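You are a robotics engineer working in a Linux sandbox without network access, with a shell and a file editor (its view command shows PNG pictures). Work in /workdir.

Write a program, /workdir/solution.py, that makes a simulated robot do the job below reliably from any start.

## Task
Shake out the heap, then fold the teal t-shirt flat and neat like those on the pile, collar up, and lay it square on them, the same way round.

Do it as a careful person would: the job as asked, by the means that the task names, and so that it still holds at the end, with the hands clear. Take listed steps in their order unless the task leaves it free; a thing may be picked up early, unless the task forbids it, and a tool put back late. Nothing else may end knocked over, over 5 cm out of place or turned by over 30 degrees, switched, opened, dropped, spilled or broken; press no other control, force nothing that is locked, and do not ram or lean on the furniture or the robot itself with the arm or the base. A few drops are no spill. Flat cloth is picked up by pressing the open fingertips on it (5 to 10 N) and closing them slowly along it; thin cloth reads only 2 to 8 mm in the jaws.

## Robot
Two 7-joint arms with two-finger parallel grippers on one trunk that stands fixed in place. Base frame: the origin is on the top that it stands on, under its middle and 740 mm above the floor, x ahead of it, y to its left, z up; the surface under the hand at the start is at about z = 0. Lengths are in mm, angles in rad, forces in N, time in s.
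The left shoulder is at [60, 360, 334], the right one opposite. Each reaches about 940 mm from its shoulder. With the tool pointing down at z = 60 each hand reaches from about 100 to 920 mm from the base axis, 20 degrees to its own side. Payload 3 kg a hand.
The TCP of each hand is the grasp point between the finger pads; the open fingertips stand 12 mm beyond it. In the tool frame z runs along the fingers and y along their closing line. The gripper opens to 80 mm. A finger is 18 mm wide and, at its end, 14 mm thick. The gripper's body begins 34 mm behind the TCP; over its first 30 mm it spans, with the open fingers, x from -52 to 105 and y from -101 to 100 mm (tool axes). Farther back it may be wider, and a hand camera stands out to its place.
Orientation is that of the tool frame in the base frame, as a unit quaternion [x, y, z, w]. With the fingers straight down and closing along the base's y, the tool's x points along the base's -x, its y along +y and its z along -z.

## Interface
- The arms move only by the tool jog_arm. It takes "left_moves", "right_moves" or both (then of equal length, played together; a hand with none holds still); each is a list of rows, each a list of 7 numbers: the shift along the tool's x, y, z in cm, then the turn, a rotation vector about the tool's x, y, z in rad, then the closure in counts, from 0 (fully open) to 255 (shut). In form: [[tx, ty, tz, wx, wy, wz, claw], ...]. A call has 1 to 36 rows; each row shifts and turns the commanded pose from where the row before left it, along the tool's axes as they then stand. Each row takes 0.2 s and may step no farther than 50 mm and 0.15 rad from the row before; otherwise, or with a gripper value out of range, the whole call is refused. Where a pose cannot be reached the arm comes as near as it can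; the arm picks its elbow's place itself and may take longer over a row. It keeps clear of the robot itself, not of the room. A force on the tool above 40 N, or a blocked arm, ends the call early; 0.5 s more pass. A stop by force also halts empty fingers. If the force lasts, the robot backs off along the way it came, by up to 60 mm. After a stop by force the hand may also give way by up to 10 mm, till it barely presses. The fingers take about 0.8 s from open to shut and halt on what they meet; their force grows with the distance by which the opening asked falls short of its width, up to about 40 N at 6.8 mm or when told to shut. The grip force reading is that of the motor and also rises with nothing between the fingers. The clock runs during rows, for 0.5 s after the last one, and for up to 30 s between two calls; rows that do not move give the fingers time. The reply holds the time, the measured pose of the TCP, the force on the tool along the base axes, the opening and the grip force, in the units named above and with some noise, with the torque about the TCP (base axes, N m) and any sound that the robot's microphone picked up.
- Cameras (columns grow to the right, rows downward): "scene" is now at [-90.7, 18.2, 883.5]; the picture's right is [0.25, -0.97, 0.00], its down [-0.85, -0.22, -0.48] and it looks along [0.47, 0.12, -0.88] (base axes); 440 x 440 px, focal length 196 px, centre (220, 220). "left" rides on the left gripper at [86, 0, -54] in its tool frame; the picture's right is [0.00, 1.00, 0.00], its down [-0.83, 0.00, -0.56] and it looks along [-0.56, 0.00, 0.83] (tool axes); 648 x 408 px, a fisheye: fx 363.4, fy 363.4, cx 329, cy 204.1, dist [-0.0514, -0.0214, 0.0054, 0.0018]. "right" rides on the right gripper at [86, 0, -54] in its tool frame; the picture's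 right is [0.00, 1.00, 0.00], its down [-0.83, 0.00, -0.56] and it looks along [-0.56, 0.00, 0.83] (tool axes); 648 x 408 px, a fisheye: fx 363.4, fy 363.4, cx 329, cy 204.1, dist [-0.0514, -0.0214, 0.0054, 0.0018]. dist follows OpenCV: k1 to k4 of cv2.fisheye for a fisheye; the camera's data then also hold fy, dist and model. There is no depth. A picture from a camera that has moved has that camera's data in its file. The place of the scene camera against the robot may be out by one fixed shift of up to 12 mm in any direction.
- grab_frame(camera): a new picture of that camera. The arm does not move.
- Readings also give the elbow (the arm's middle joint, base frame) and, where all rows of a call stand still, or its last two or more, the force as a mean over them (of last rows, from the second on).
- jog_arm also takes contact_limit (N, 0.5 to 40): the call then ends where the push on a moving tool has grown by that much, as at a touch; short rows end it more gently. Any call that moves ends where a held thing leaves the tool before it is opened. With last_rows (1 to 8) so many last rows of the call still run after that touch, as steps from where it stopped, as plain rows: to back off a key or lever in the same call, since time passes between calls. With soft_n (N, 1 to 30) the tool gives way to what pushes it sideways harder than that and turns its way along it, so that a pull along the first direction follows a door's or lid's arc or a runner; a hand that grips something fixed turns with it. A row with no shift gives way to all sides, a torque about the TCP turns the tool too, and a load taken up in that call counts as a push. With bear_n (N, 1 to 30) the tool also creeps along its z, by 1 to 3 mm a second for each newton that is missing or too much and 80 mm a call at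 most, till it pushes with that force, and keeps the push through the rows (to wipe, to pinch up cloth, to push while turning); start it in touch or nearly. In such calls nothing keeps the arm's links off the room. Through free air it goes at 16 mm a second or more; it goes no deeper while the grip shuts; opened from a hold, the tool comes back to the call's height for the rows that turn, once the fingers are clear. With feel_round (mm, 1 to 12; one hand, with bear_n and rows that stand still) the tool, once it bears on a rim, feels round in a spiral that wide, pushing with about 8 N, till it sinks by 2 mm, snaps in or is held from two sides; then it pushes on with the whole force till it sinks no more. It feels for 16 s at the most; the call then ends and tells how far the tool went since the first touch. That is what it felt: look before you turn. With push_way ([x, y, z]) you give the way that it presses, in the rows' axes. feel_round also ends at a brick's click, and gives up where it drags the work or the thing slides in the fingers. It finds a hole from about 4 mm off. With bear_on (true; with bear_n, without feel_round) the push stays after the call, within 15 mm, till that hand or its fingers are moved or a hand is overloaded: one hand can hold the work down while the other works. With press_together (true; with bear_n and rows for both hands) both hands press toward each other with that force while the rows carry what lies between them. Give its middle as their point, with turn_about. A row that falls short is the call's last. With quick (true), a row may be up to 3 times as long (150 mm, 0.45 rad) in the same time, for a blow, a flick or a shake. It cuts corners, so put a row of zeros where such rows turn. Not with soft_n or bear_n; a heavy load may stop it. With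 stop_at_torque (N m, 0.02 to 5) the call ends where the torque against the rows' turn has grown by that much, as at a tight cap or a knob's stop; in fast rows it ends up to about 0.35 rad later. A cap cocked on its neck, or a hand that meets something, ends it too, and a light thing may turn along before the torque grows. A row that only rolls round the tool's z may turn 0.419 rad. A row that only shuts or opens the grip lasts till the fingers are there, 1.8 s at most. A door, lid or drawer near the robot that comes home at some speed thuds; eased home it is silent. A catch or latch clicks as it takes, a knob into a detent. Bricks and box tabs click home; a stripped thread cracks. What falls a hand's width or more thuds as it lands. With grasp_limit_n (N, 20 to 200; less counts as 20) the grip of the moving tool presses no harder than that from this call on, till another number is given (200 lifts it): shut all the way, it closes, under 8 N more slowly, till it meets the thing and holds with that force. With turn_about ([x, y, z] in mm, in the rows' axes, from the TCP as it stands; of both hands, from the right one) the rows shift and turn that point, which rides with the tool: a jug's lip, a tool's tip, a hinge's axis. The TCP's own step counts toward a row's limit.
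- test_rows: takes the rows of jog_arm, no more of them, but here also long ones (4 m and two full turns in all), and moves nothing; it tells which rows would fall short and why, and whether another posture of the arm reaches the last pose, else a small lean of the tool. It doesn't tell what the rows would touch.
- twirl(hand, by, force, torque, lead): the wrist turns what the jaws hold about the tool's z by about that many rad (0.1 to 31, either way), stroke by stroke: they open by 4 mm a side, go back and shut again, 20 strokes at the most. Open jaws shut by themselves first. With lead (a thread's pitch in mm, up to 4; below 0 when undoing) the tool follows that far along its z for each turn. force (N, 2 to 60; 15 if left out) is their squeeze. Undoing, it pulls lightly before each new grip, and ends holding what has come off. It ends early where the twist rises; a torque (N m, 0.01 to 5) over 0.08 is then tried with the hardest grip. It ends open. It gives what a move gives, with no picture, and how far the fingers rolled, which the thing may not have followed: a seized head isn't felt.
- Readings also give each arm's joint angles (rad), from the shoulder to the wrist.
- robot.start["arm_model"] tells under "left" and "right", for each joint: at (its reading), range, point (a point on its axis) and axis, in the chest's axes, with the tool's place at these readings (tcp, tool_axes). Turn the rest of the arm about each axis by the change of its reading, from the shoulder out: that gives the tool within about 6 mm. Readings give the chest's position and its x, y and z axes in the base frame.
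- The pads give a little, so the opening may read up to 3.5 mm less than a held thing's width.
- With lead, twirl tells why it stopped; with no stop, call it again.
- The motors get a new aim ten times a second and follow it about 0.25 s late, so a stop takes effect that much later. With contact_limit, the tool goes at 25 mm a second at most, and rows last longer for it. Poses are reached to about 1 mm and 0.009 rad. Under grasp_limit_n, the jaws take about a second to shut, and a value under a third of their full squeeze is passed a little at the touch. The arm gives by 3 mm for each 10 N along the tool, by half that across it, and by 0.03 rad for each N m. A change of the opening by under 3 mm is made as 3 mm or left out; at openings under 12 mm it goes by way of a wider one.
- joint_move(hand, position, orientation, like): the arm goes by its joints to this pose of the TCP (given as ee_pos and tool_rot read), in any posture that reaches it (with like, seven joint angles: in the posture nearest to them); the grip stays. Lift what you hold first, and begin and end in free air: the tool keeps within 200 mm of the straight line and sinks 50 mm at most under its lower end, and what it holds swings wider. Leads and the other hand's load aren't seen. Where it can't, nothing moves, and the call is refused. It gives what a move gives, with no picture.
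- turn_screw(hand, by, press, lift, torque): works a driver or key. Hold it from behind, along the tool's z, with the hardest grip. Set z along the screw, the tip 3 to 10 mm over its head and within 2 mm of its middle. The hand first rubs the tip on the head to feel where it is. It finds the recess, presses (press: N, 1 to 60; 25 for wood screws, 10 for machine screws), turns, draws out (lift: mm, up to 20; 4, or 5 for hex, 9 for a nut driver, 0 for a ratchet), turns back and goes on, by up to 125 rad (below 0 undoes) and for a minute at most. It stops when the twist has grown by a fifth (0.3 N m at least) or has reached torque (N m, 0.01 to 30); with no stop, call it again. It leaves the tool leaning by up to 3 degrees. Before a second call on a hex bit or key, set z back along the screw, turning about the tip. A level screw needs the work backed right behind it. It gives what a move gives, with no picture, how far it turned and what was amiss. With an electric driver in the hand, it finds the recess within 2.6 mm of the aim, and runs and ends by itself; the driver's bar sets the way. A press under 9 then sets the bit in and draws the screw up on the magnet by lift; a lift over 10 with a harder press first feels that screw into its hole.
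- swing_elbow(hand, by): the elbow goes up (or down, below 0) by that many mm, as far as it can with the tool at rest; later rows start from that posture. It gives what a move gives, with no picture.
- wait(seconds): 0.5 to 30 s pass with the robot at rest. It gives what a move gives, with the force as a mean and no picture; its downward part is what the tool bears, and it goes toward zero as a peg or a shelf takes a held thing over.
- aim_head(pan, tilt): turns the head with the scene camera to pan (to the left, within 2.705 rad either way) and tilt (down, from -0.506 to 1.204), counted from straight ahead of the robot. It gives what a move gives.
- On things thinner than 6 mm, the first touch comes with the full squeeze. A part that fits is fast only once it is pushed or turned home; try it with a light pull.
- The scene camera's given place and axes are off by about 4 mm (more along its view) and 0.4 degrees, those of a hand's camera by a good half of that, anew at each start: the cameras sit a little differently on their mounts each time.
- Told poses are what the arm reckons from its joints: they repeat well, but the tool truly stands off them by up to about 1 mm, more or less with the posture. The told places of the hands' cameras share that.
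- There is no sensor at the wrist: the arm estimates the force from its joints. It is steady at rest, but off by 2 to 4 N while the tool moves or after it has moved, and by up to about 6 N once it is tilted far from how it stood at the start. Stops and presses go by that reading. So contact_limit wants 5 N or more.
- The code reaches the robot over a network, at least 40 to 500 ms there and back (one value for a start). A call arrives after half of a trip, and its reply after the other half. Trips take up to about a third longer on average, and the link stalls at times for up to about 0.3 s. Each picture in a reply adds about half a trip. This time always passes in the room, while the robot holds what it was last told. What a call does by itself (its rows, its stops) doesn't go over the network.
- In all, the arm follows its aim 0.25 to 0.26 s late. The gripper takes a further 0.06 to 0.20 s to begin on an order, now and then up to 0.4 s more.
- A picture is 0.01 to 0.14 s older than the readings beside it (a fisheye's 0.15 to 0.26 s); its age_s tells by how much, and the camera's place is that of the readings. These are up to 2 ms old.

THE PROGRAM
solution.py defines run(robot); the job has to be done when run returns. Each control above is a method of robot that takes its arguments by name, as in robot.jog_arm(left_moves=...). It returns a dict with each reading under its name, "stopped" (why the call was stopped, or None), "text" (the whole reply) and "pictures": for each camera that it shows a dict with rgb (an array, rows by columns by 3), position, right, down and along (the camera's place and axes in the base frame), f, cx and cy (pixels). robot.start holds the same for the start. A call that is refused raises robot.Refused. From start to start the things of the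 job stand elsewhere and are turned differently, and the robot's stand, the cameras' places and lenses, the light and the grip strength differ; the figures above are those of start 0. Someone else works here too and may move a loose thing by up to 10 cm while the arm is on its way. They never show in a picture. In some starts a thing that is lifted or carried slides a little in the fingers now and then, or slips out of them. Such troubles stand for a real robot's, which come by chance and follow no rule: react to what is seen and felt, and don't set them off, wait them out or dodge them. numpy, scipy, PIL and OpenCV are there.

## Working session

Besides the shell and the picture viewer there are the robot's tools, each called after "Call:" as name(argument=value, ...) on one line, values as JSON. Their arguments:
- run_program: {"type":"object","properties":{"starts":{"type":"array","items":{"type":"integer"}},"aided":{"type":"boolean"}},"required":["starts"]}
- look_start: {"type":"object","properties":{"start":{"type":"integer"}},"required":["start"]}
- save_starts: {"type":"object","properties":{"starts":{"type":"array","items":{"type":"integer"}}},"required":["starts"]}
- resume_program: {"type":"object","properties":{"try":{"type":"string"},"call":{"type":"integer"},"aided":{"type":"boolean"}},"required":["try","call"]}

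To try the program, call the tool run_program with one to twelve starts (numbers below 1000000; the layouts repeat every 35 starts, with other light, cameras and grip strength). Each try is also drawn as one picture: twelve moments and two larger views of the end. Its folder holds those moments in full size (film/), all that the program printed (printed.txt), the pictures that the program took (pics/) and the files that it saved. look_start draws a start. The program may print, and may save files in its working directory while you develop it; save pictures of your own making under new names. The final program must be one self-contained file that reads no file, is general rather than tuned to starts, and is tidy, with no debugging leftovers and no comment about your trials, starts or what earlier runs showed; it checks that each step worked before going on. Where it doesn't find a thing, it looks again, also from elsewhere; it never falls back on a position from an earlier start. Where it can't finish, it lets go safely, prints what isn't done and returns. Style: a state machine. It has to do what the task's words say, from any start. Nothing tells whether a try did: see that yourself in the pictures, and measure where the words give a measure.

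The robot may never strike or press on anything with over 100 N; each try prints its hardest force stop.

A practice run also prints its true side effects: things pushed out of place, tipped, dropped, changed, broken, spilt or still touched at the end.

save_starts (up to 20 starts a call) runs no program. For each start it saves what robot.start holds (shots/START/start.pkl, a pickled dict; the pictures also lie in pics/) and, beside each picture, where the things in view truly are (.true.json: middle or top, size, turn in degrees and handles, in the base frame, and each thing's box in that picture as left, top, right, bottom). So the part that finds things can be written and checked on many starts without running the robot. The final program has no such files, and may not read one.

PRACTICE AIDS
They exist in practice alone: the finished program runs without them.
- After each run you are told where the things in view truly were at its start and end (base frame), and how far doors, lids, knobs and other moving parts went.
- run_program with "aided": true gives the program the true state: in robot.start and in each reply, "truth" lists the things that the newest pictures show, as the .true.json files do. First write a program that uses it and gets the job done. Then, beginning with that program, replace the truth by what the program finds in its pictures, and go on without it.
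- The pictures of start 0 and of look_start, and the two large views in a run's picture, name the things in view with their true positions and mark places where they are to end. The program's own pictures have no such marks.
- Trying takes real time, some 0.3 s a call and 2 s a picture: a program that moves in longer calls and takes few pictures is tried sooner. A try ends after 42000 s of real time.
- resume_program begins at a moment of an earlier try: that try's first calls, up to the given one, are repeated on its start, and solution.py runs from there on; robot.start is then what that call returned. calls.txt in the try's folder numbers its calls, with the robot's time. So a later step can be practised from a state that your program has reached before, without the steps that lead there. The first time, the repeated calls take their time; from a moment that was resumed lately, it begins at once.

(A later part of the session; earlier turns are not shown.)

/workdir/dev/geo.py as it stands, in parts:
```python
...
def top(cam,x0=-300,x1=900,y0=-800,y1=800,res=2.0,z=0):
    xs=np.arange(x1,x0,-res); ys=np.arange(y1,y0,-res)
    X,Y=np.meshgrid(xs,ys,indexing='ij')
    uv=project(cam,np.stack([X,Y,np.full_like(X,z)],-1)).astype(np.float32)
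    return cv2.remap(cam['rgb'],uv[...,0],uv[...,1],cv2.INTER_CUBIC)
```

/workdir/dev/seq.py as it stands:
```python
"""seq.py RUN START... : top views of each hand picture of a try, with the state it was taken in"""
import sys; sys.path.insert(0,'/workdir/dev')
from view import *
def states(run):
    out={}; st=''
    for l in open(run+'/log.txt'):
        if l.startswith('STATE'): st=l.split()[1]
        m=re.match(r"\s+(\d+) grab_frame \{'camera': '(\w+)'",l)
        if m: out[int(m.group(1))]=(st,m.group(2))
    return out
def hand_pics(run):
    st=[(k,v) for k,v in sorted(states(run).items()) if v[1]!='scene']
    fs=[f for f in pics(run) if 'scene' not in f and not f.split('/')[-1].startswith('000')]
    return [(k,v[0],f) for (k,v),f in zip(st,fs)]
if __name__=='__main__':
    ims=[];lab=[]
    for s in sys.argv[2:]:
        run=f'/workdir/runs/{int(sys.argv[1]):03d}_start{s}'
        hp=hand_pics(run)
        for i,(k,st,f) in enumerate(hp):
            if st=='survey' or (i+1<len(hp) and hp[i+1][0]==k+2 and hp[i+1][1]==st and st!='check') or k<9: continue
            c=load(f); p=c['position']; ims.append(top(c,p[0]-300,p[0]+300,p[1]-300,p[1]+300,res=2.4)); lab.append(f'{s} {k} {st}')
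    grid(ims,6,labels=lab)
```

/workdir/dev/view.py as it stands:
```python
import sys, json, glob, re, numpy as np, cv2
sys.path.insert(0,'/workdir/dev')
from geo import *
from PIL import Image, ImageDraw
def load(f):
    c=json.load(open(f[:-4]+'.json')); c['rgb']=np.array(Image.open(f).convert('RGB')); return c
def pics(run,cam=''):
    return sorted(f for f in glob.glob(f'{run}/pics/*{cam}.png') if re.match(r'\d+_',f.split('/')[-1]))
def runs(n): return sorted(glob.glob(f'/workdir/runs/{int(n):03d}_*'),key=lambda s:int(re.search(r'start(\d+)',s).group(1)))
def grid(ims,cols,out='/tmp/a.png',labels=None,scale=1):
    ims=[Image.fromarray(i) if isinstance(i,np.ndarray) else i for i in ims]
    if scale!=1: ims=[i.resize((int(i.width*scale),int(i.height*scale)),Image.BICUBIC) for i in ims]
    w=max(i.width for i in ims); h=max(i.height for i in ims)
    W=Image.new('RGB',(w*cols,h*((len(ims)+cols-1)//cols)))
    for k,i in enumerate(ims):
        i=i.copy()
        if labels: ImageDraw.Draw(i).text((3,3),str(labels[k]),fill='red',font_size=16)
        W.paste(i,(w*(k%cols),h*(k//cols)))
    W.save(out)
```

Call:
run_program(starts=[0,3,4,5,7,9,10,12,14,15,16,17], aided=true)

```text
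start 0: the program ran to its end; ended at 450 s after 158 calls; force stops 0; side effects: none; picture: runs/012_start0/film.png
truly, at the start (base frame, mm): teal t-shirt middle [414.0, 112.0, 32.0], its own corners (two of the hem, then the upper outer ends) [[488.0, 140.0, 1.0], [422.0, 111.0, 1.0], [337.0, 191.0, 1.0], [489.0, 55.0, 1.0]], the middle of its top edge [327.0, 108.0, 5.0], 21% lying open; folded teal t-shirt middle [520.0, 489.0, 40.0], turned 100.0 degrees; folded teal t-shirt middle [509.0, 477.0, 19.0], turned 98.0 degrees; shirt board middle [528.0, 486.0, 5.0], turned 99.0 degrees
truly, at the end (base frame, mm): teal t-shirt middle [537.0, 489.0, 63.0], its own corners (two of the hem, then the upper outer ends) [[464.0, 392.0, 52.0], [426.0, 567.0, 42.0], [525.0, 482.0, 60.0], [484.0, 483.0, 58.0]], the middle of its top edge [427.0, 482.0, 52.0], 31% lying open; folded teal t-shirt middle [516.0, 485.0, 40.0], turned 103.0 degrees; folded teal t-shirt middle [506.0, 473.0, 19.0], turned 100.0 degrees; shirt board middle [524.0, 482.0, 5.0], turned 101.0 degrees
survey assess pick_up shake spread !stopped in row 15 (right hand): the held recover shake spread assess pick_up shake spread assess turn_over assess fold_side check_sides fold_side check_sides tuck check_sides fold_half check_packet bring_pile check_packet carry check_pile return_pile check_pile

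start 3: the program ran to its end; ended at 436 s after 161 calls; force stops 0; side effects: none; picture: runs/012_start3/film.png
truly, at the start (base frame, mm): teal t-shirt middle [411.0, -26.0, 32.0], its own corners (two of the hem, then the upper outer ends) [[489.0, -45.0, 1.0], [417.0, -32.0, 1.0], [392.0, 83.0, 1.0], [442.0, -116.0, 1.0]], the middle of its top edge [338.0, 20.0, 5.0], 21% lying open; folded teal t-shirt middle [458.0, 379.0, 40.0], turned 83.0 degrees; folded teal t-shirt middle [448.0, 382.0, 19.0], turned 81.0 degrees; shirt board middle [465.0, 373.0, 5.0], turned 82.0 degrees
truly, at the end (base frame, mm): teal t-shirt middle [389.0, -1.0, 7.0], its own corners (two of the hem, then the upper outer ends) [[544.0, -166.0, 2.0], [309.0, -231.0, 20.0], [449.0, 6.0, 8.0], [527.0, 165.0, 6.0]], the middle of its top edge [321.0, 200.0, 22.0], 63% lying open; folded teal t-shirt middle [458.0, 379.0, 40.0], turned 83.0 degrees; folded teal t-shirt middle [448.0, 382.0, 19.0], turned 81.0 degrees; shirt board middle [465.0, 373.0, 5.0], turned 82.0 degrees
survey assess pick_up shake spread assess turn_over assess fold_side check_sides fold_side check_sides fold_half check_packet carry !stopped in row 3 (left hand): the held t recover check_packet assess pick_up shake spread !the left hand has no cloth recover shake spread assess pick_up shake spread assess

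start 4: the program ran to its end; ended at 275 s after 93 calls; force stops 0; side effects: none; picture: runs/012_start4/film.png
truly, at the start (base frame, mm): teal t-shirt middle [438.0, -189.0, 32.0], its own corners (two of the hem, then the upper outer ends) [[516.0, -173.0, 1.0], [445.0, -191.0, 1.0], [376.0, -98.0, 1.0], [503.0, -257.0, 1.0]], the middle of its top edge [352.0, -177.0, 5.0], 21% lying open; folded teal t-shirt middle [512.0, 204.0, 40.0], turned 110.0 degrees; folded teal t-shirt middle [504.0, 194.0, 19.0], turned 107.0 degrees; shirt board middle [520.0, 202.0, 5.0], turned 108.0 degrees
truly, at the end (base frame, mm): teal t-shirt middle [533.0, 216.0, 65.0], its own corners (two of the hem, then the upper outer ends) [[529.0, 114.0, 48.0], [443.0, 276.0, 66.0], [474.0, 215.0, 58.0], [486.0, 208.0, 59.0]], the middle of its top edge [400.0, 203.0, 52.0], 30% lying open; folded teal t-shirt middle [512.0, 204.0, 40.0], turned 110.0 degrees; folded teal t-shirt middle [504.0, 194.0, 19.0], turned 107.0 degrees; shirt board middle [520.0, 202.0, 5.0], turned 108.0 degrees
survey assess pick_up shake spread assess turn_over assess fold_side check_sides fold_side check_sides fold_half check_packet carry check_pile

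start 5: the program ran to its end; ended at 546 s after 176 calls; force stops 0; side effects: shirt is still touched; picture: runs/012_start5/film.png
truly, at the start (base frame, mm): teal t-shirt middle [373.0, 26.0, 32.0], its own corners (two of the hem, then the upper outer ends) [[449.0, 3.0, 1.0], [378.0, 20.0, 1.0], [360.0, 136.0, 1.0], [398.0, -65.0, 1.0]], the middle of its top edge [302.0, 76.0, 5.0], 21% lying open; folded teal t-shirt middle [435.0, 383.0, 40.0], turned 103.0 degrees; folded teal t-shirt middle [424.0, 371.0, 19.0], turned 100.0 degrees; shirt board middle [442.0, 380.0, 5.0], turned 102.0 degrees
truly, at the end (base frame, mm): teal t-shirt middle [355.0, 4.0, 10.0], its own corners (two of the hem, then the upper outer ends) [[320.0, -250.0, 1.0], [475.0, -47.0, 5.0], [321.0, 180.0, 8.0], [408.0, 18.0, 1.0]], the middle of its top edge [361.0, 167.0, 18.0], 40% lying open; folded teal t-shirt middle [435.0, 383.0, 40.0], turned 103.0 degrees; folded teal t-shirt middle [424.0, 371.0, 19.0], turned 100.0 degrees; shirt board middle [442.0, 380.0, 5.0], turned 102.0 degrees
survey assess pick_up shake spread assess pick_up shake spread assess pick_up shake spread assess pick_up shake spread assess pick_up shake spread assess pick_up shake spread assess pick_up shake spread assess pick_up

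start 7: the program ran to its end; ended at 468 s after 180 calls; force stops 0; side effects: shirt is still touched; picture: runs/012_start7/film.png
truly, at the start (base frame, mm): teal t-shirt middle [463.0, 22.0, 32.0], its own corners (two of the hem, then the upper outer ends) [[540.0, 39.0, 1.0], [470.0, 20.0, 1.0], [398.0, 112.0, 1.0], [529.0, -45.0, 1.0]], the middle of its top edge [376.0, 31.0, 5.0], 20% lying open; folded teal t-shirt middle [508.0, 458.0, 40.0], turned 75.0 degrees; folded teal t-shirt middle [498.0, 458.0, 19.0], turned 72.0 degrees; shirt board middle [513.0, 452.0, 5.0], turned 74.0 degrees
truly, at the end (base frame, mm): teal t-shirt middle [384.0, 59.0, 6.0], its own corners (two of the hem, then the upper outer ends) [[480.0, -96.0, 2.0], [286.0, -155.0, 20.0], [493.0, 67.0, 9.0], [515.0, 237.0, 1.0]], the middle of its top edge [311.0, 236.0, 19.0], 56% lying open; folded teal t-shirt middle [508.0, 458.0, 40.0], turned 75.0 degrees; folded teal t-shirt middle [498.0, 458.0, 19.0], turned 72.0 degrees; shirt board middle [513.0, 452.0, 5.0], turned 74.0 degrees
survey assess pick_up shake spread assess pick_up shake spread assess pick_up shake spread assess pick_up shake spread assess pick_up shake spread assess pick_up shake spread assess pick_up shake spread assess pick_up

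start 9: the program ran to its end; ended at 189 s after 68 calls; force stops 3, the hardest at 54 N; side effects: shirt is still touched; picture: runs/012_start9/film.png
truly, at the start (base frame, mm): teal t-shirt middle [397.0, -38.0, 32.0], its own corners (two of the hem, then the upper outer ends) [[476.0, -31.0, 1.0], [404.0, -42.0, 1.0], [344.0, 58.0, 1.0], [455.0, -113.0, 1.0]], the middle of its top edge [313.0, -19.0, 5.0], 20% lying open; folded teal t-shirt middle [448.0, 287.0, 40.0], turned 80.0 degrees; folded teal t-shirt middle [438.0, 289.0, 19.0], turned 78.0 degrees; shirt board middle [454.0, 281.0, 5.0], turned 79.0 degrees
truly, at the end (base frame, mm): teal t-shirt middle [457.0, -113.0, 4.0], its own corners (two of the hem, then the upper outer ends) [[550.0, -348.0, 17.0], [261.0, -300.0, 9.0], [261.0, 35.0, 4.0], [695.0, -58.0, 9.0]], the middle of its top edge [486.0, 83.0, 2.0], 96% lying open; folded teal t-shirt middle [438.0, 289.0, 19.0], turned 78.0 degrees; shirt board middle [454.0, 281.0, 5.0], turned 79.0 degrees; folded teal t-shirt middle [448.0, 287.0, 40.0], turned 80.0 degrees
survey assess pick_up shake spread assess turn_over assess fold_side !stopped in row 2 (right hand): the force recover assess fold_side !stopped in row 5 (right hand): the force recover assess fold_side !stopped in row 2 (right hand): the force

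start 10: the program ran to its end; ended at 516 s after 169 calls; force stops 1, the hardest at 61 N; side effects: none; picture: runs/012_start10/film.png
truly, at the start (base frame, mm): teal t-shirt middle [391.0, -49.0, 32.0], its own corners (two of the hem, then the upper outer ends) [[469.0, -35.0, 1.0], [398.0, -51.0, 1.0], [330.0, 43.0, 1.0], [455.0, -118.0, 1.0]], the middle of its top edge [305.0, -36.0, 5.0], 20% lying open; folded teal t-shirt middle [448.0, 275.0, 40.0], turned 83.0 degrees; folded teal t-shirt middle [438.0, 279.0, 19.0], turned 80.0 degrees; shirt board middle [454.0, 270.0, 5.0], turned 81.0 degrees
truly, at the end (base frame, mm): teal t-shirt middle [331.0, -40.0, 6.0], its own corners (two of the hem, then the upper outer ends) [[160.0, -145.0, 6.0], [248.0, 128.0, 29.0], [431.0, 69.0, 1.0], [379.0, -280.0, 1.0]], the middle of its top edge [522.0, -78.0, 2.0], 77% lying open; folded teal t-shirt middle [438.0, 279.0, 19.0], turned 80.0 degrees; folded teal t-shirt middle [448.0, 275.0, 40.0], turned 83.0 degrees; shirt board middle [454.0, 270.0, 5.0], turned 81.0 degrees
survey assess pick_up shake spread assess turn_over assess turn_over assess turn_over assess turn_over assess turn_over assess turn_over assess turn_over assess turn_over !stopped in row 5 (right hand): the force recover assess turn_over assess turn_over assess turn_over assess turn_over

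start 12: the program ran to its end; ended at 548 s after 184 calls; force stops 0; side effects: none; picture: runs/012_start12/film.png
truly, at the start (base frame, mm): teal t-shirt middle [419.0, 102.0, 32.0], its own corners (two of the hem, then the upper outer ends) [[498.0, 103.0, 1.0], [425.0, 98.0, 1.0], [373.0, 202.0, 1.0], [471.0, 23.0, 1.0]], the middle of its top edge [336.0, 128.0, 5.0], 21% lying open; folded teal t-shirt middle [418.0, 462.0, 40.0], turned 113.0 degrees; folded teal t-shirt middle [410.0, 455.0, 19.0], turned 111.0 degrees; shirt board middle [426.0, 461.0, 5.0], turned 112.0 degrees
truly, at the end (base frame, mm): teal t-shirt middle [409.0, -84.0, 15.0], its own corners (two of the hem, then the upper outer ends) [[475.0, -193.0, 33.0], [516.0, -37.0, 19.0], [414.0, -118.0, 12.0], [404.0, -156.0, 9.0]], the middle of its top edge [516.0, -131.0, 2.0], 28% lying open
survey assess pick_up shake spread assess turn_over assess turn_over assess turn_over assess pick_up shake spread assess turn_over assess turn_over assess turn_over assess turn_over assess turn_over assess fold_side check_sides fold_side check_sides fold_half

start 14: the program ran to its end; ended at 247 s after 85 calls; force stops 0; side effects: none; picture: runs/012_start14/film.png
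truly, at the start (base frame, mm): teal t-shirt middle [539.0, 118.0, 32.0], its own corners (two of the hem, then the upper outer ends) [[613.0, 90.0, 1.0], [543.0, 112.0, 1.0], [533.0, 228.0, 1.0], [557.0, 25.0, 1.0]], the middle of its top edge [471.0, 172.0, 5.0], 20% lying open; folded teal t-shirt middle [527.0, 481.0, 40.0], turned 90.0 degrees; folded teal t-shirt middle [517.0, 477.0, 19.0], turned 88.0 degrees; shirt board middle [534.0, 476.0, 5.0], turned 89.0 degrees
truly, at the end (base frame, mm): teal t-shirt middle [459.0, 20.0, 9.0], its own corners (two of the hem, then the upper outer ends) [[261.0, -39.0, 17.0], [258.0, 86.0, 35.0], [568.0, 31.0, 8.0], [572.0, 39.0, 43.0]], the middle of its top edge [657.0, 36.0, 2.0], 52% lying open
survey assess pick_up shake spread assess turn_over assess fold_side check_sides fold_side check_sides fold_half !stopped in row 3 (left hand): the arm wa recover check_sides fold_half !stopped in row 3 (right hand): the arm w recover check_sides fold_half !stopped in row 3 (left hand): the arm wa

start 15: the program ran to its end; ended at 240 s after 80 calls; force stops 0; side effects: none; picture: runs/012_start15/film.png
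truly, at the start (base frame, mm): teal t-shirt middle [405.0, 55.0, 32.0], its own corners (two of the hem, then the upper outer ends) [[476.0, 91.0, 1.0], [413.0, 55.0, 1.0], [320.0, 126.0, 1.0], [486.0, 7.0, 1.0]], the middle of its top edge [319.0, 42.0, 5.0], 20% lying open; folded teal t-shirt middle [428.0, 483.0, 40.0], turned 101.0 degrees; folded teal t-shirt middle [417.0, 471.0, 19.0], turned 99.0 degrees; shirt board middle [436.0, 479.0, 5.0], turned 100.0 degrees
truly, at the end (base frame, mm): teal t-shirt middle [433.0, 58.0, 9.0], its own corners (two of the hem, then the upper outer ends) [[221.0, 47.0, 25.0], [272.0, 129.0, 33.0], [517.0, 63.0, 22.0], [535.0, 51.0, 21.0]], the middle of its top edge [628.0, 32.0, 2.0], 52% lying open; folded teal t-shirt middle [417.0, 471.0, 19.0], turned 99.0 degrees; folded teal t-shirt middle [428.0, 483.0, 40.0], turned 101.0 degrees; shirt board middle [436.0, 479.0, 5.0], turned 100.0 degrees
survey assess pick_up shake spread assess turn_over assess fold_side check_sides fold_side check_sides fold_half !a hand fell short of its way recover check_sides fold_half !a hand fell short of its way recover check_sides fold_half !a hand fell short of its way

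start 16: the program ran to its end; ended at 416 s after 133 calls; force stops 0; side effects: none; picture: runs/012_start16/film.png
truly, at the start (base frame, mm): teal t-shirt middle [454.0, -10.0, 32.0], its own corners (two of the hem, then the upper outer ends) [[533.0, -20.0, 1.0], [460.0, -14.0, 1.0], [424.0, 97.0, 1.0], [494.0, -95.0, 1.0]], the middle of its top edge [376.0, 28.0, 5.0], 21% lying open; folded teal t-shirt middle [501.0, 433.0, 40.0], turned 86.0 degrees; folded teal t-shirt middle [491.0, 433.0, 19.0], turned 84.0 degrees; shirt board middle [508.0, 427.0, 5.0], turned 85.0 degrees
truly, at the end (base frame, mm): teal t-shirt middle [535.0, 431.0, 63.0], its own corners (two of the hem, then the upper outer ends) [[450.0, 333.0, 27.0], [447.0, 536.0, 32.0], [515.0, 453.0, 68.0], [494.0, 400.0, 71.0]], the middle of its top edge [420.0, 442.0, 52.0], 30% lying open; folded teal t-shirt middle [499.0, 434.0, 40.0], turned 90.0 degrees; folded teal t-shirt middle [489.0, 431.0, 19.0], turned 87.0 degrees; shirt board middle [505.0, 429.0, 5.0], turned 88.0 degrees
survey assess pick_up shake spread assess turn_over assess fold_side check_sides tuck check_sides fold_side check_sides tuck check_sides fold_half check_packet bring_pile check_packet carry check_pile return_pile check_pile

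start 17: the program ran to its end; ended at 466 s after 167 calls; force stops 0; side effects: none; picture: runs/012_start17/film.png
truly, at the start (base frame, mm): teal t-shirt middle [504.0, 124.0, 32.0], its own corners (two of the hem, then the upper outer ends) [[582.0, 140.0, 1.0], [511.0, 122.0, 1.0], [442.0, 215.0, 1.0], [569.0, 56.0, 1.0]], the middle of its top edge [418.0, 135.0, 5.0], 21% lying open; folded teal t-shirt middle [547.0, 508.0, 40.0], turned 94.0 degrees; folded teal t-shirt middle [535.0, 501.0, 19.0], turned 91.0 degrees; shirt board middle [554.0, 503.0, 5.0], turned 92.0 degrees
truly, at the end (base frame, mm): teal t-shirt middle [507.0, -38.0, 15.0], its own corners (two of the hem, then the upper outer ends) [[561.0, -77.0, 33.0], [626.0, 28.0, 12.0], [539.0, -20.0, 9.0], [538.0, -82.0, 9.0]], the middle of its top edge [625.0, -43.0, 4.0], 29% lying open; folded teal t-shirt middle [547.0, 508.0, 40.0], turned 94.0 degrees; folded teal t-shirt middle [535.0, 501.0, 19.0], turned 91.0 degrees; shirt board middle [554.0, 503.0, 5.0], turned 92.0 degrees
survey assess pick_up shake spread assess pick_up shake spread assess pick_up shake spread assess pick_up shake spread assess turn_over assess fold_side check_sides tuck check_sides tuck check_sides fold_side check_sides fold_half check_packet assess
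```

```bash
cd /workdir; python3 dev/seq.py 12 0 4 16 && for i in 0 4 16 3; do head -1 runs/012_start$i/log.txt; done
```

```text
{'carry_inset': 10, 'carry_gap': 44, 'carry_drag': 0, 'carry_side': 20, 'carry_end': 26, 'hem_step': 46.0, 'hem_inset': 14, 'hem_gap': 36, 'hem_roll': 0.0, 'sleeve': 'corner'}
{'carry_inset': 10, 'carry_gap': 60, 'carry_drag': 30, 'carry_side': 20, 'carry_end': 26, 'hem_step': 46.0, 'hem_inset': 4, 'hem_gap': 30, 'hem_roll': 0.0, 'sleeve': 'middle'}
{'carry_inset': 10, 'carry_gap': 60, 'carry_drag': 15, 'carry_side': 20, 'carry_end': 26, 'hem_step': 46.0, 'hem_inset': 8, 'hem_gap': 30, 'hem_roll': 0.35, 'sleeve': 'shoulder'}
{'carry_inset': 18, 'carry_gap': 44, 'carry_drag': 15, 'carry_side': 20, 'carry_end': 26, 'hem_step': 46.0, 'hem_inset': 8, 'hem_gap': 30, 'hem_roll': 0.0, 'sleeve': 'corner'}
```

View /tmp/a.png

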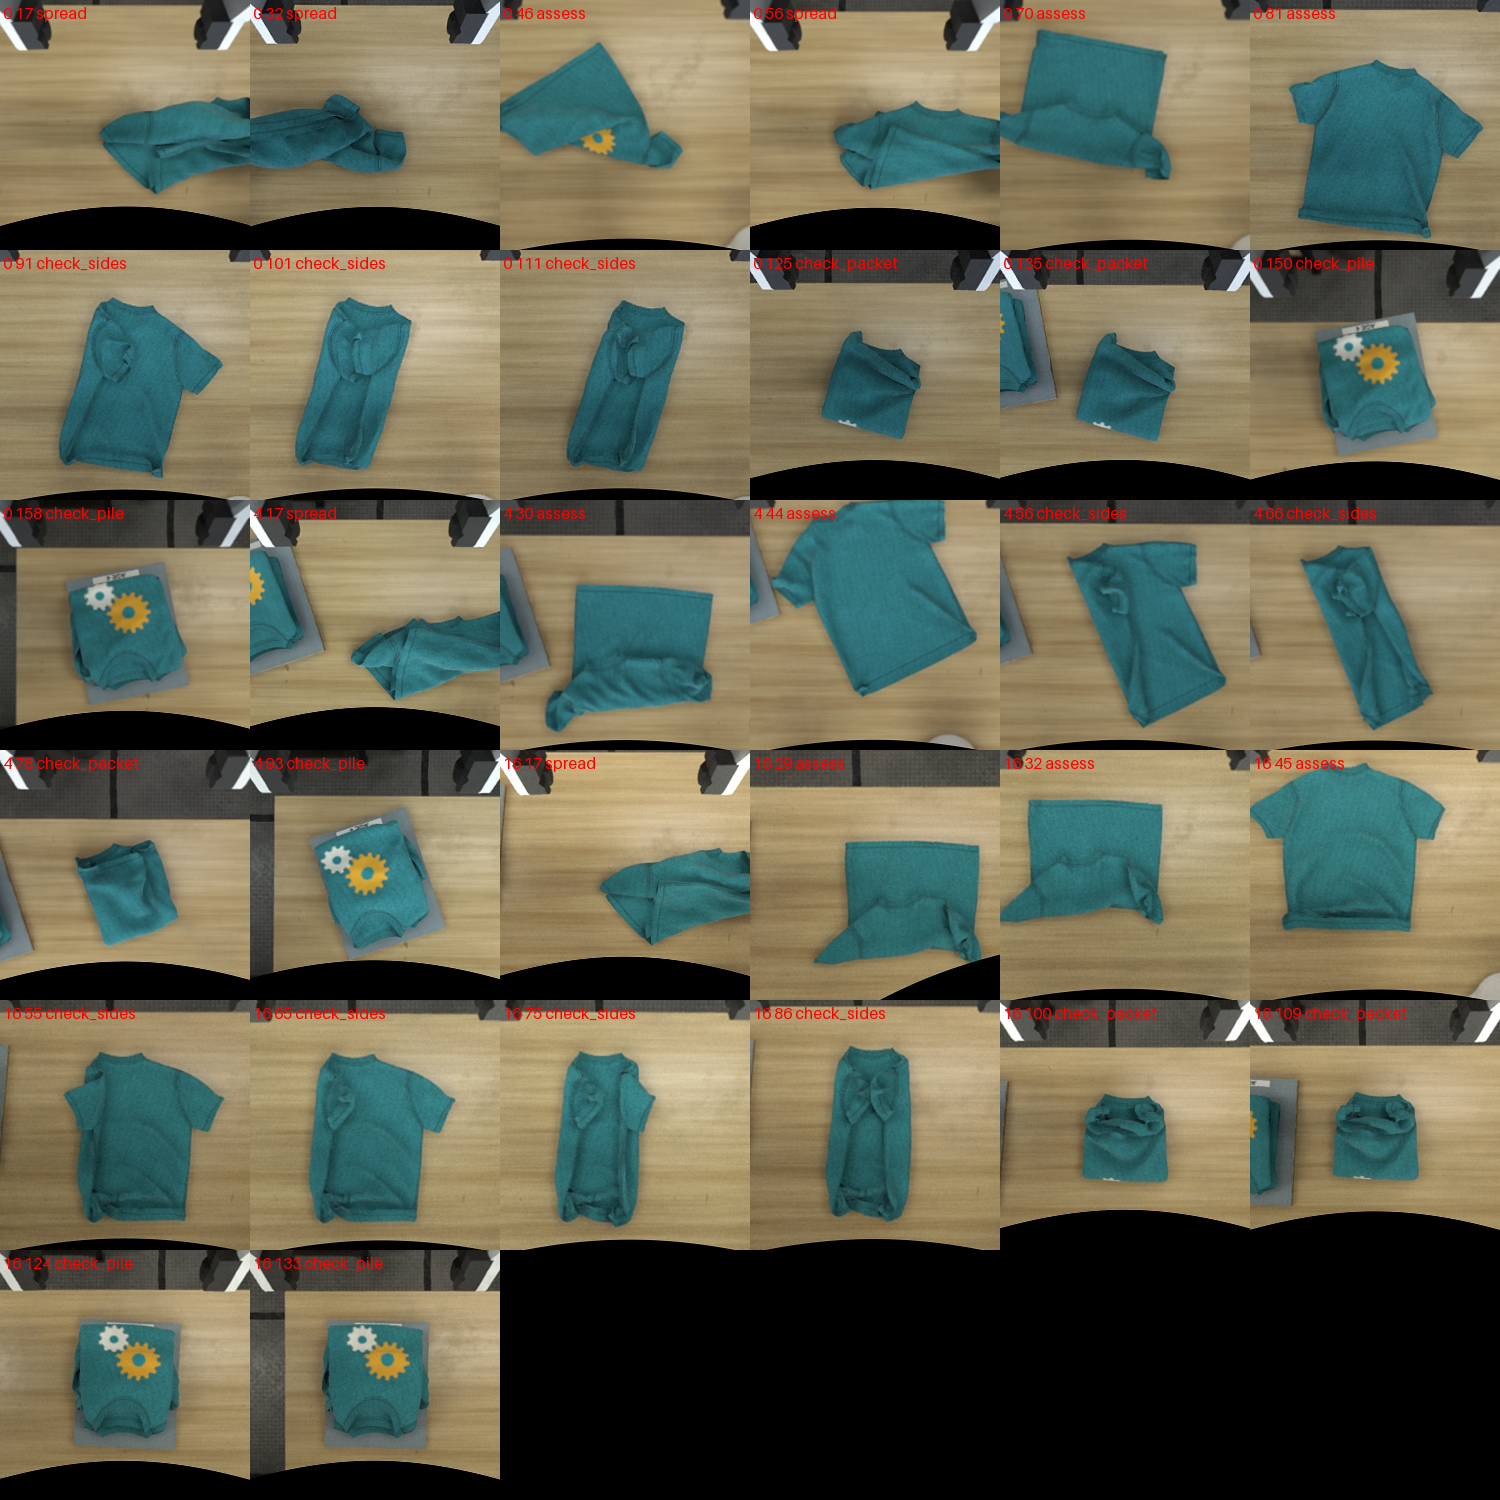

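View /workdir/runs/012_start0/film.png

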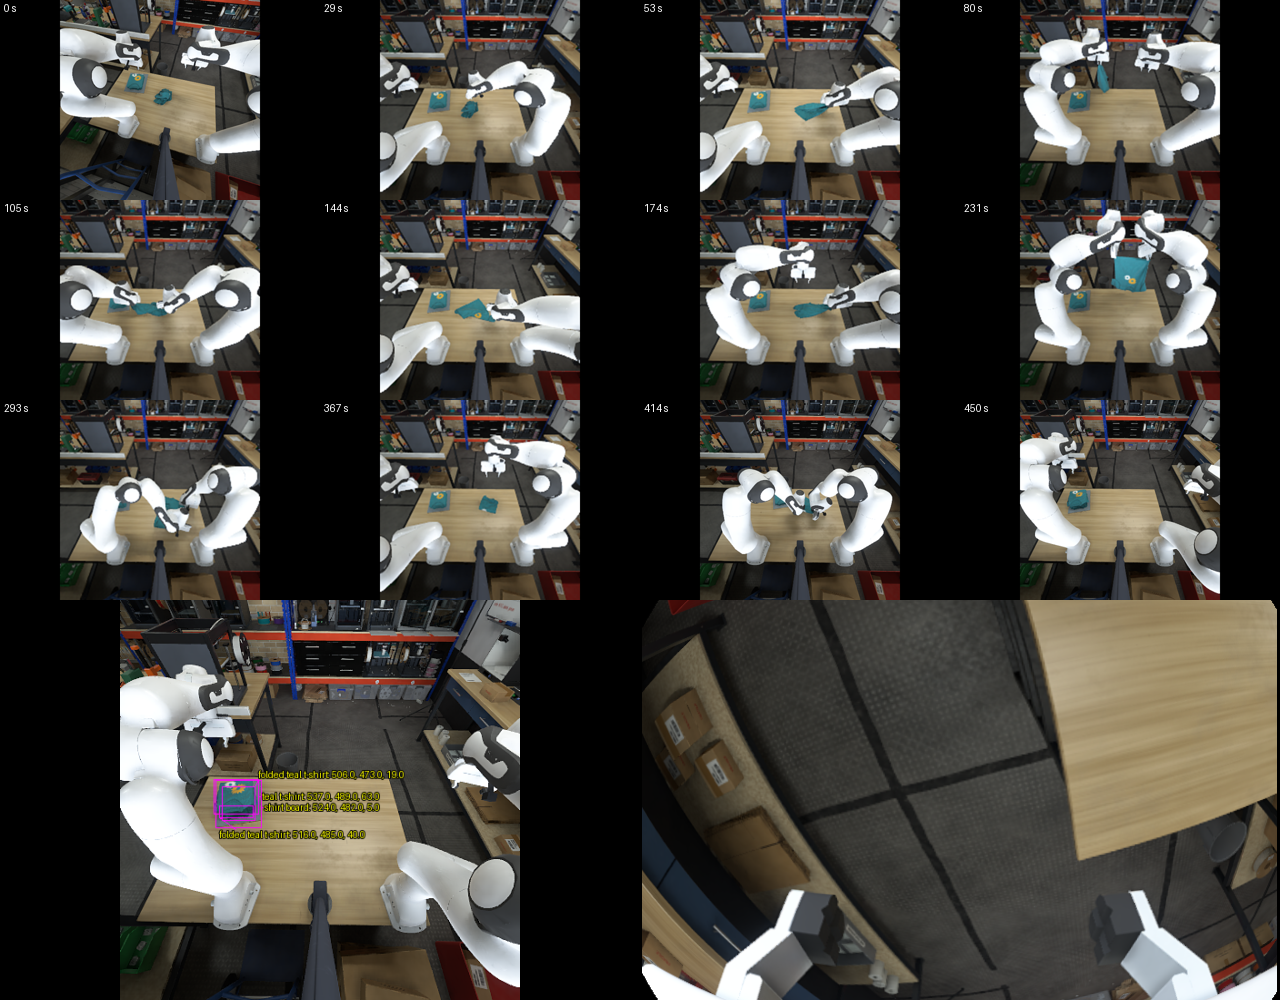

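```bash
cd /workdir && cat dev/geo.py && python3 - <<'E'
import sys; sys.path.insert(0,'dev')
from seq import *
ims=[];lab=[]
for s in (0,4,16):
    run=f'runs/012_start{s}'; hp=hand_pics(run)
    for k,st,f in [hp[0]]+[h for h in hp if h[1]=='check_packet'][-1:]+hp[-1:]:
        c=load(f); p=c['position']; ims.append(top(c,p[0]-200,p[0]+150,p[1]-175,p[1]+175,res=0.7,z=20 if st=='check_packet' else 50)); lab.append(f'{s} {k} {st}')
grid(ims,3,labels=lab)
E
for i in 0 4 16; do grep grab_frame runs/012_start$i/log.txt | tail -1; done
```

```text
import numpy as np, cv2
def project(cam,P):
    P=np.asarray(P,float); d=P-np.asarray(cam['position'])
    x=d@np.asarray(cam['right']); y=d@np.asarray(cam['down']); z=d@np.asarray(cam['along'])
    if cam.get('model')=='fisheye':
        r=np.hypot(x,y)+1e-9; t=np.arctan2(r,z); k=cam['dist']
        td=t*(1+k[0]*t**2+k[1]*t**4+k[2]*t**6+k[3]*t**8)
        u=cam['cx']+cam['f']*td*x/r; v=cam['cy']+cam.get('fy',cam['f'])*td*y/r
        bad=t>1.15
    else:
        zz=np.maximum(z,1e-6); u=cam['cx']+cam['f']*x/zz; v=cam['cy']+cam['f']*y/zz; bad=z<=1
    return np.stack([np.where(bad,-1e4,u),np.where(bad,-1e4,v)],-1)
def top(cam,x0=-300,x1=900,y0=-800,y1=800,res=2.0,z=0):
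    xs=np.arange(x1,x0,-res); ys=np.arange(y1,y0,-res)
    X,Y=np.meshgrid(xs,ys,indexing='ij')
    uv=project(cam,np.stack([X,Y,np.full_like(X,z)],-1)).astype(np.float32)
    return cv2.remap(cam['rgb'],uv[...,0],uv[...,1],cv2.INTER_CUBIC)
   158 grab_frame {'camera': 'left'} {'corners': [[639.0, 416.0, 66.0], [610.0, 599.0, 72.0], [418.0, 575.0, 41.0], [481.0, 356.0, 46.0]], 'top_z': 84.0, 'own_corners': [[464.0, 392.0, 52.0], [426.0, 567.0, 42.0], [525.0, 482.0, 60.0], [484.0, 483.0, 58.0]]}
   93 grab_frame {'camera': 'left'} {'corners': [[651.0, 168.0, 51.0], [590.0, 330.0, 68.0], [386.0, 252.0, 47.0], [470.0, 95.0, 54.0]], 'top_z': 86.0, 'own_corners': [[529.0, 114.0, 48.0], [443.0, 276.0, 66.0], [474.0, 215.0, 58.0], [486.0, 208.0, 59.0]]}
   133 grab_frame {'camera': 'left'} {'corners': [[625.0, 525.0, 63.0], [444.0, 535.0, 21.0], [454.0, 317.0, 30.0], [613.0, 336.0, 66.0]], 'top_z': 89.0, 'own_corners': [[450.0, 333.0, 27.0], [447.0, 536.0, 32.0], [515.0, 453.0, 68.0], [494.0, 400.0, 71.0]]}
```

View /tmp/a.png

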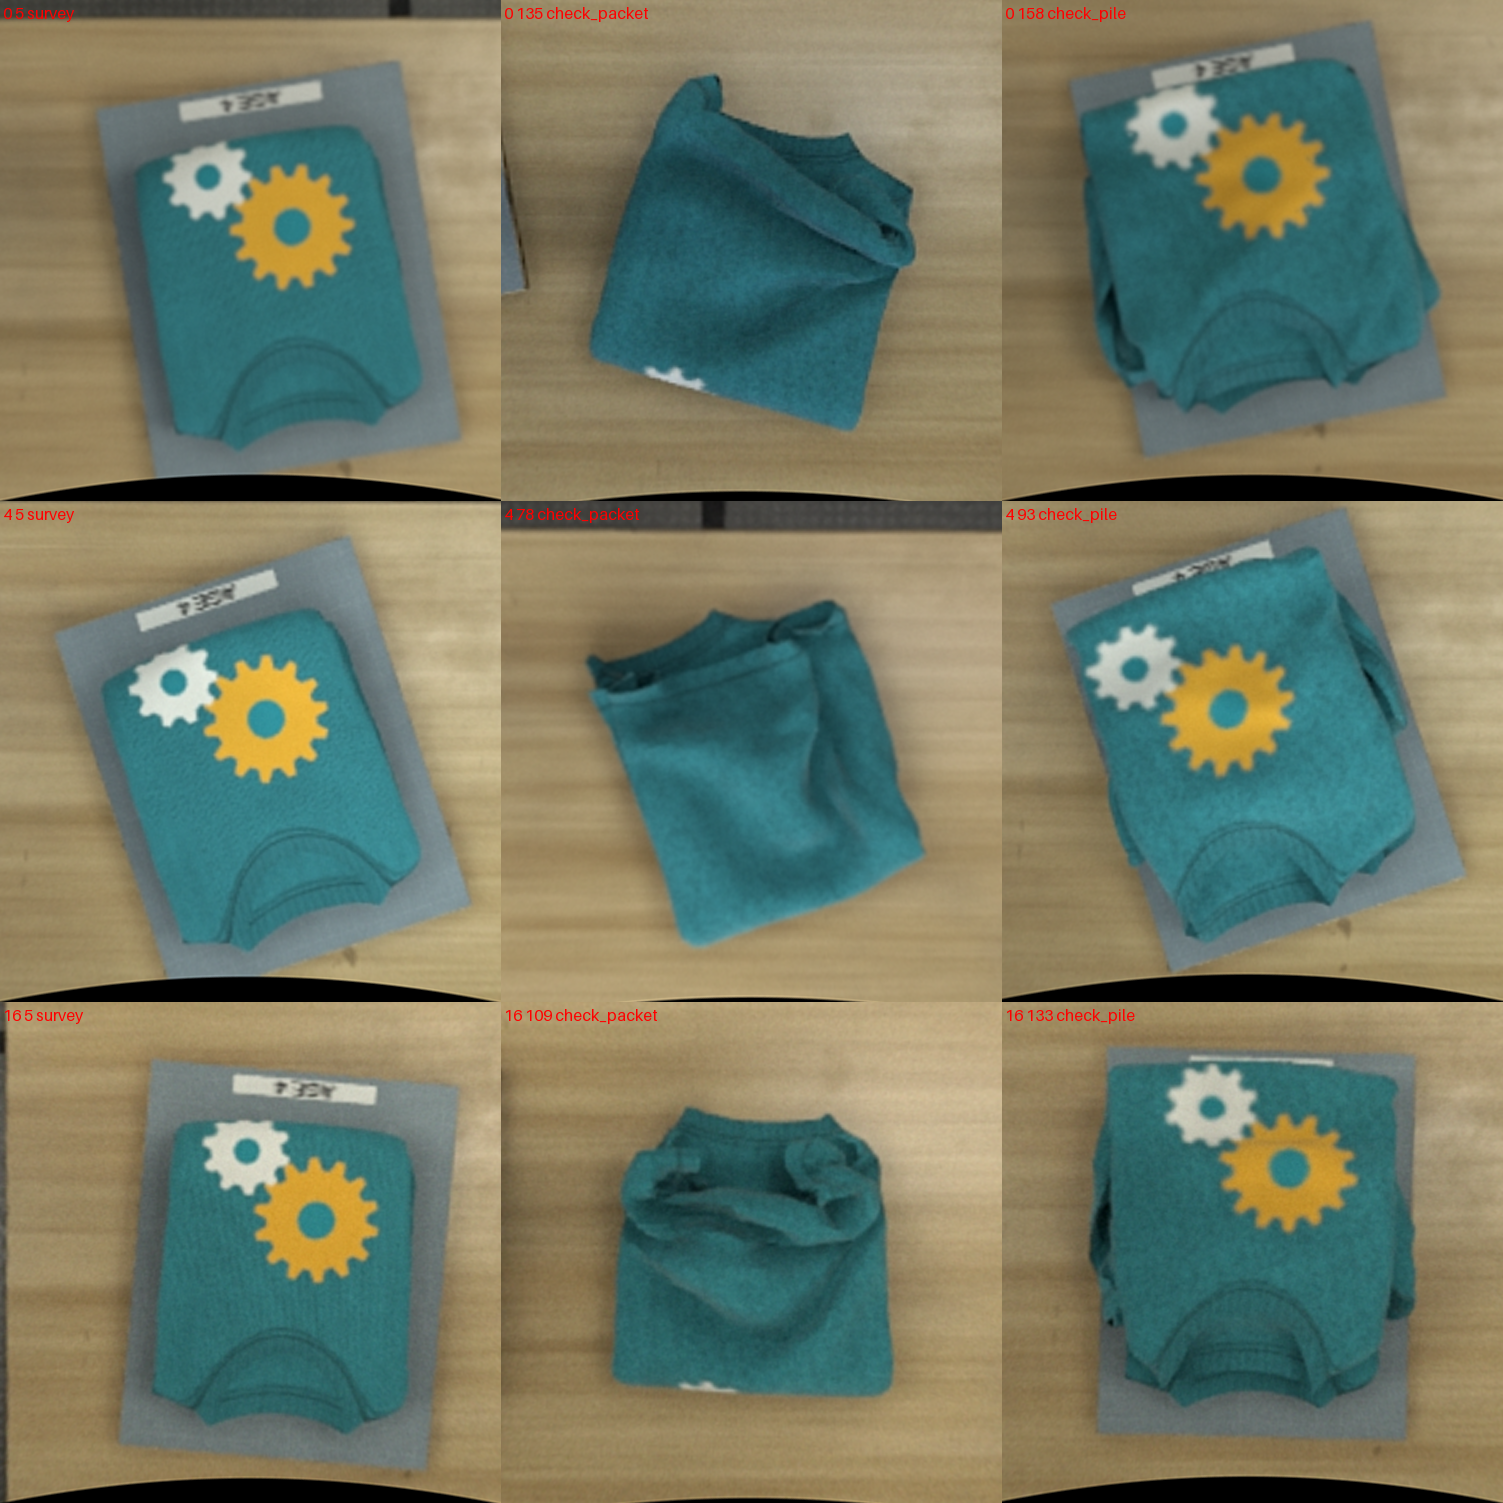

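```bash
cd /workdir && python3 dev/seq.py 12 5 7 17; for i in 0 3 4 14 15 16 17 12; do echo == $i; grep -E "STATE|grab_frame \{'camera': '(left|right)" runs/012_start$i/log.txt | sed -E "s/.*own_corners': //; s/\.0//g" | awk '/STATE/{s=$2;next} s~/check_/{print s,$0}' | cut -c1-120; done
```

```text
== 0
check_sides [[207, -166, 27], [219, 26, 24], [475, -87, 19], [454, -310, 13]]}
check_sides [[249, -52, 16], [213, 26, 24], [469, -86, 11], [511, -85, 33]]}
check_sides [[248, -51, 15], [216, 31, 23], [469, -87, 12], [509, -93, 29]]}
check_packet [[517, -137, 15], [607, -70, 8], [458, -85, 12], [502, -93, 24]]}
check_packet [[517, -137, 15], [607, -70, 8], [458, -85, 12], [502, -93, 24]]}
check_packet [[517, -137, 15], [607, -70, 8], [458, -85, 12], [502, -93, 24]]}
check_packet [[517, -137, 15], [607, -70, 8], [458, -85, 12], [502, -93, 24]]}
check_pile [[520, 126, 52], [484, 300, 42], [583, 215, 60], [542, 216, 58]]}
check_pile [[464, 392, 52], [426, 567, 42], [525, 482, 60], [484, 483, 58]]}
== 3
check_sides [[245, -150, 21], [250, 101, 12], [557, 4, 19], [566, -226, 14]]}
check_sides [[245, -150, 21], [250, 101, 12], [557, 4, 19], [566, -226, 14]]}
check_sides [[239, -50, 18], [251, 99, 12], [555, 2, 16], [566, 13, 35]]}
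check_packet [[638, -54, 32], [651, 95, 8], [540, 1, 16], [553, 12, 29]]}
check_packet [[638, -54, 32], [651, 95, 8], [540, 1, 16], [553, 12, 29]]}
check_packet [[642, -54, 27], [641, 108, 8], [545, 3, 17], [555, 14, 28]]}
check_packet [[642, -54, 27], [641, 108, 8], [545, 3, 17], [555, 14, 28]]}
== 4
check_sides [[352, -413, 13], [273, -201, 13], [582, -127, 24], [679, -336, 1]]}
check_sides [[328, -366, 15], [272, -206, 13], [573, -134, 23], [577, -150, 33]]}
check_packet [[670, -234, 25], [612, -72, 24], [563, -139, 23], [568, -151, 27]]}
check_packet [[670, -234, 25], [612, -72, 24], [563, -139, 23], [568, -151, 27]]}
check_pile [[529, 114, 48], [443, 276, 66], [474, 215, 58], [486, 208, 59]]}
== 14
check_sides [[268, -120, 19], [263, 87, 36], [571, 31, 27], [585, -197, 9]]}
check_sides [[268, -120, 19], [263, 87, 36], [571, 31, 27], [585, -197, 9]]}
check_sides [[261, -39, 17], [260, 84, 36], [568, 31, 8], [571, 39, 43]]}
check_sides [[261, -39, 17], [258, 86, 35], [568, 31, 8], [572, 39, 43]]}
check_sides [[261, -39, 17], [258, 86, 35], [568, 31, 8], [572, 39, 43]]}
== 15
check_sides [[203, -58, 18], [276, 128, 34], [523, 62, 27], [497, -168, 8]]}
check_sides [[221, 47, 25], [272, 129, 33], [517, 63, 22], [535, 51, 21]]}
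check_sides [[221, 47, 25], [272, 129, 33], [517, 63, 22], [535, 51, 21]]}
check_sides [[221, 47, 25], [272, 129, 33], [517, 63, 22], [535, 51, 21]]}
== 16
check_sides [[260, -120, 8], [259, 70, 25], [538, 157, 2], [522, -195, 8]]}
check_sides [[260, -120, 8], [259, 70, 24], [525, 52, 32], [522, -195, 8]]}
check_sides [[259, -10, 29], [255, 71, 24], [523, 40, 32], [527, -95, 6]]}
check_sides [[260, -5, 25], [255, 71, 24], [519, 43, 29], [530, -10, 18]]}
check_packet [[581, -13, 18], [575, 55, 36], [508, 39, 20], [518, -12, 9]]}
check_packet [[581, -13, 18], [575, 55, 36], [508, 39, 20], [518, -12, 9]]}
check_packet [[581, -13, 18], [575, 55, 36], [508, 39, 20], [518, -12, 9]]}
check_packet [[581, -13, 18], [575, 55, 36], [508, 39, 20], [518, -12, 9]]}
check_pile [[445, 235, 27], [447, 438, 32], [513, 353, 68], [491, 300, 71]]}
check_pile [[450, 333, 27], [447, 536, 32], [515, 453, 68], [494, 400, 71]]}
== 17
check_sides [[249, -129, 16], [265, 110, 32], [575, 107, 8], [537, -166, 25]]}
check_sides [[249, -129, 16], [282, 135, 22], [547, 9, 22], [537, -166, 25]]}
check_sides [[249, -128, 16], [300, 143, 22], [551, -13, 10], [538, -166, 25]]}
check_sides [[283, 9, 26], [295, 137, 22], [550, -16, 10], [551, -85, 12]]}
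check_packet [[561, -77, 33], [626, 28, 12], [539, -20, 9], [538, -82, 9]]}
check_packet [[561, -77, 33], [626, 28, 12], [539, -20, 9], [538, -82, 9]]}
== 12
check_sides [[156, -113, 32], [227, 86, 24], [437, -115, 22], [404, -232, 1]]}
check_sides [[178, -24, 44], [231, 91, 24], [426, -124, 14], [419, -162, 11]]}
```

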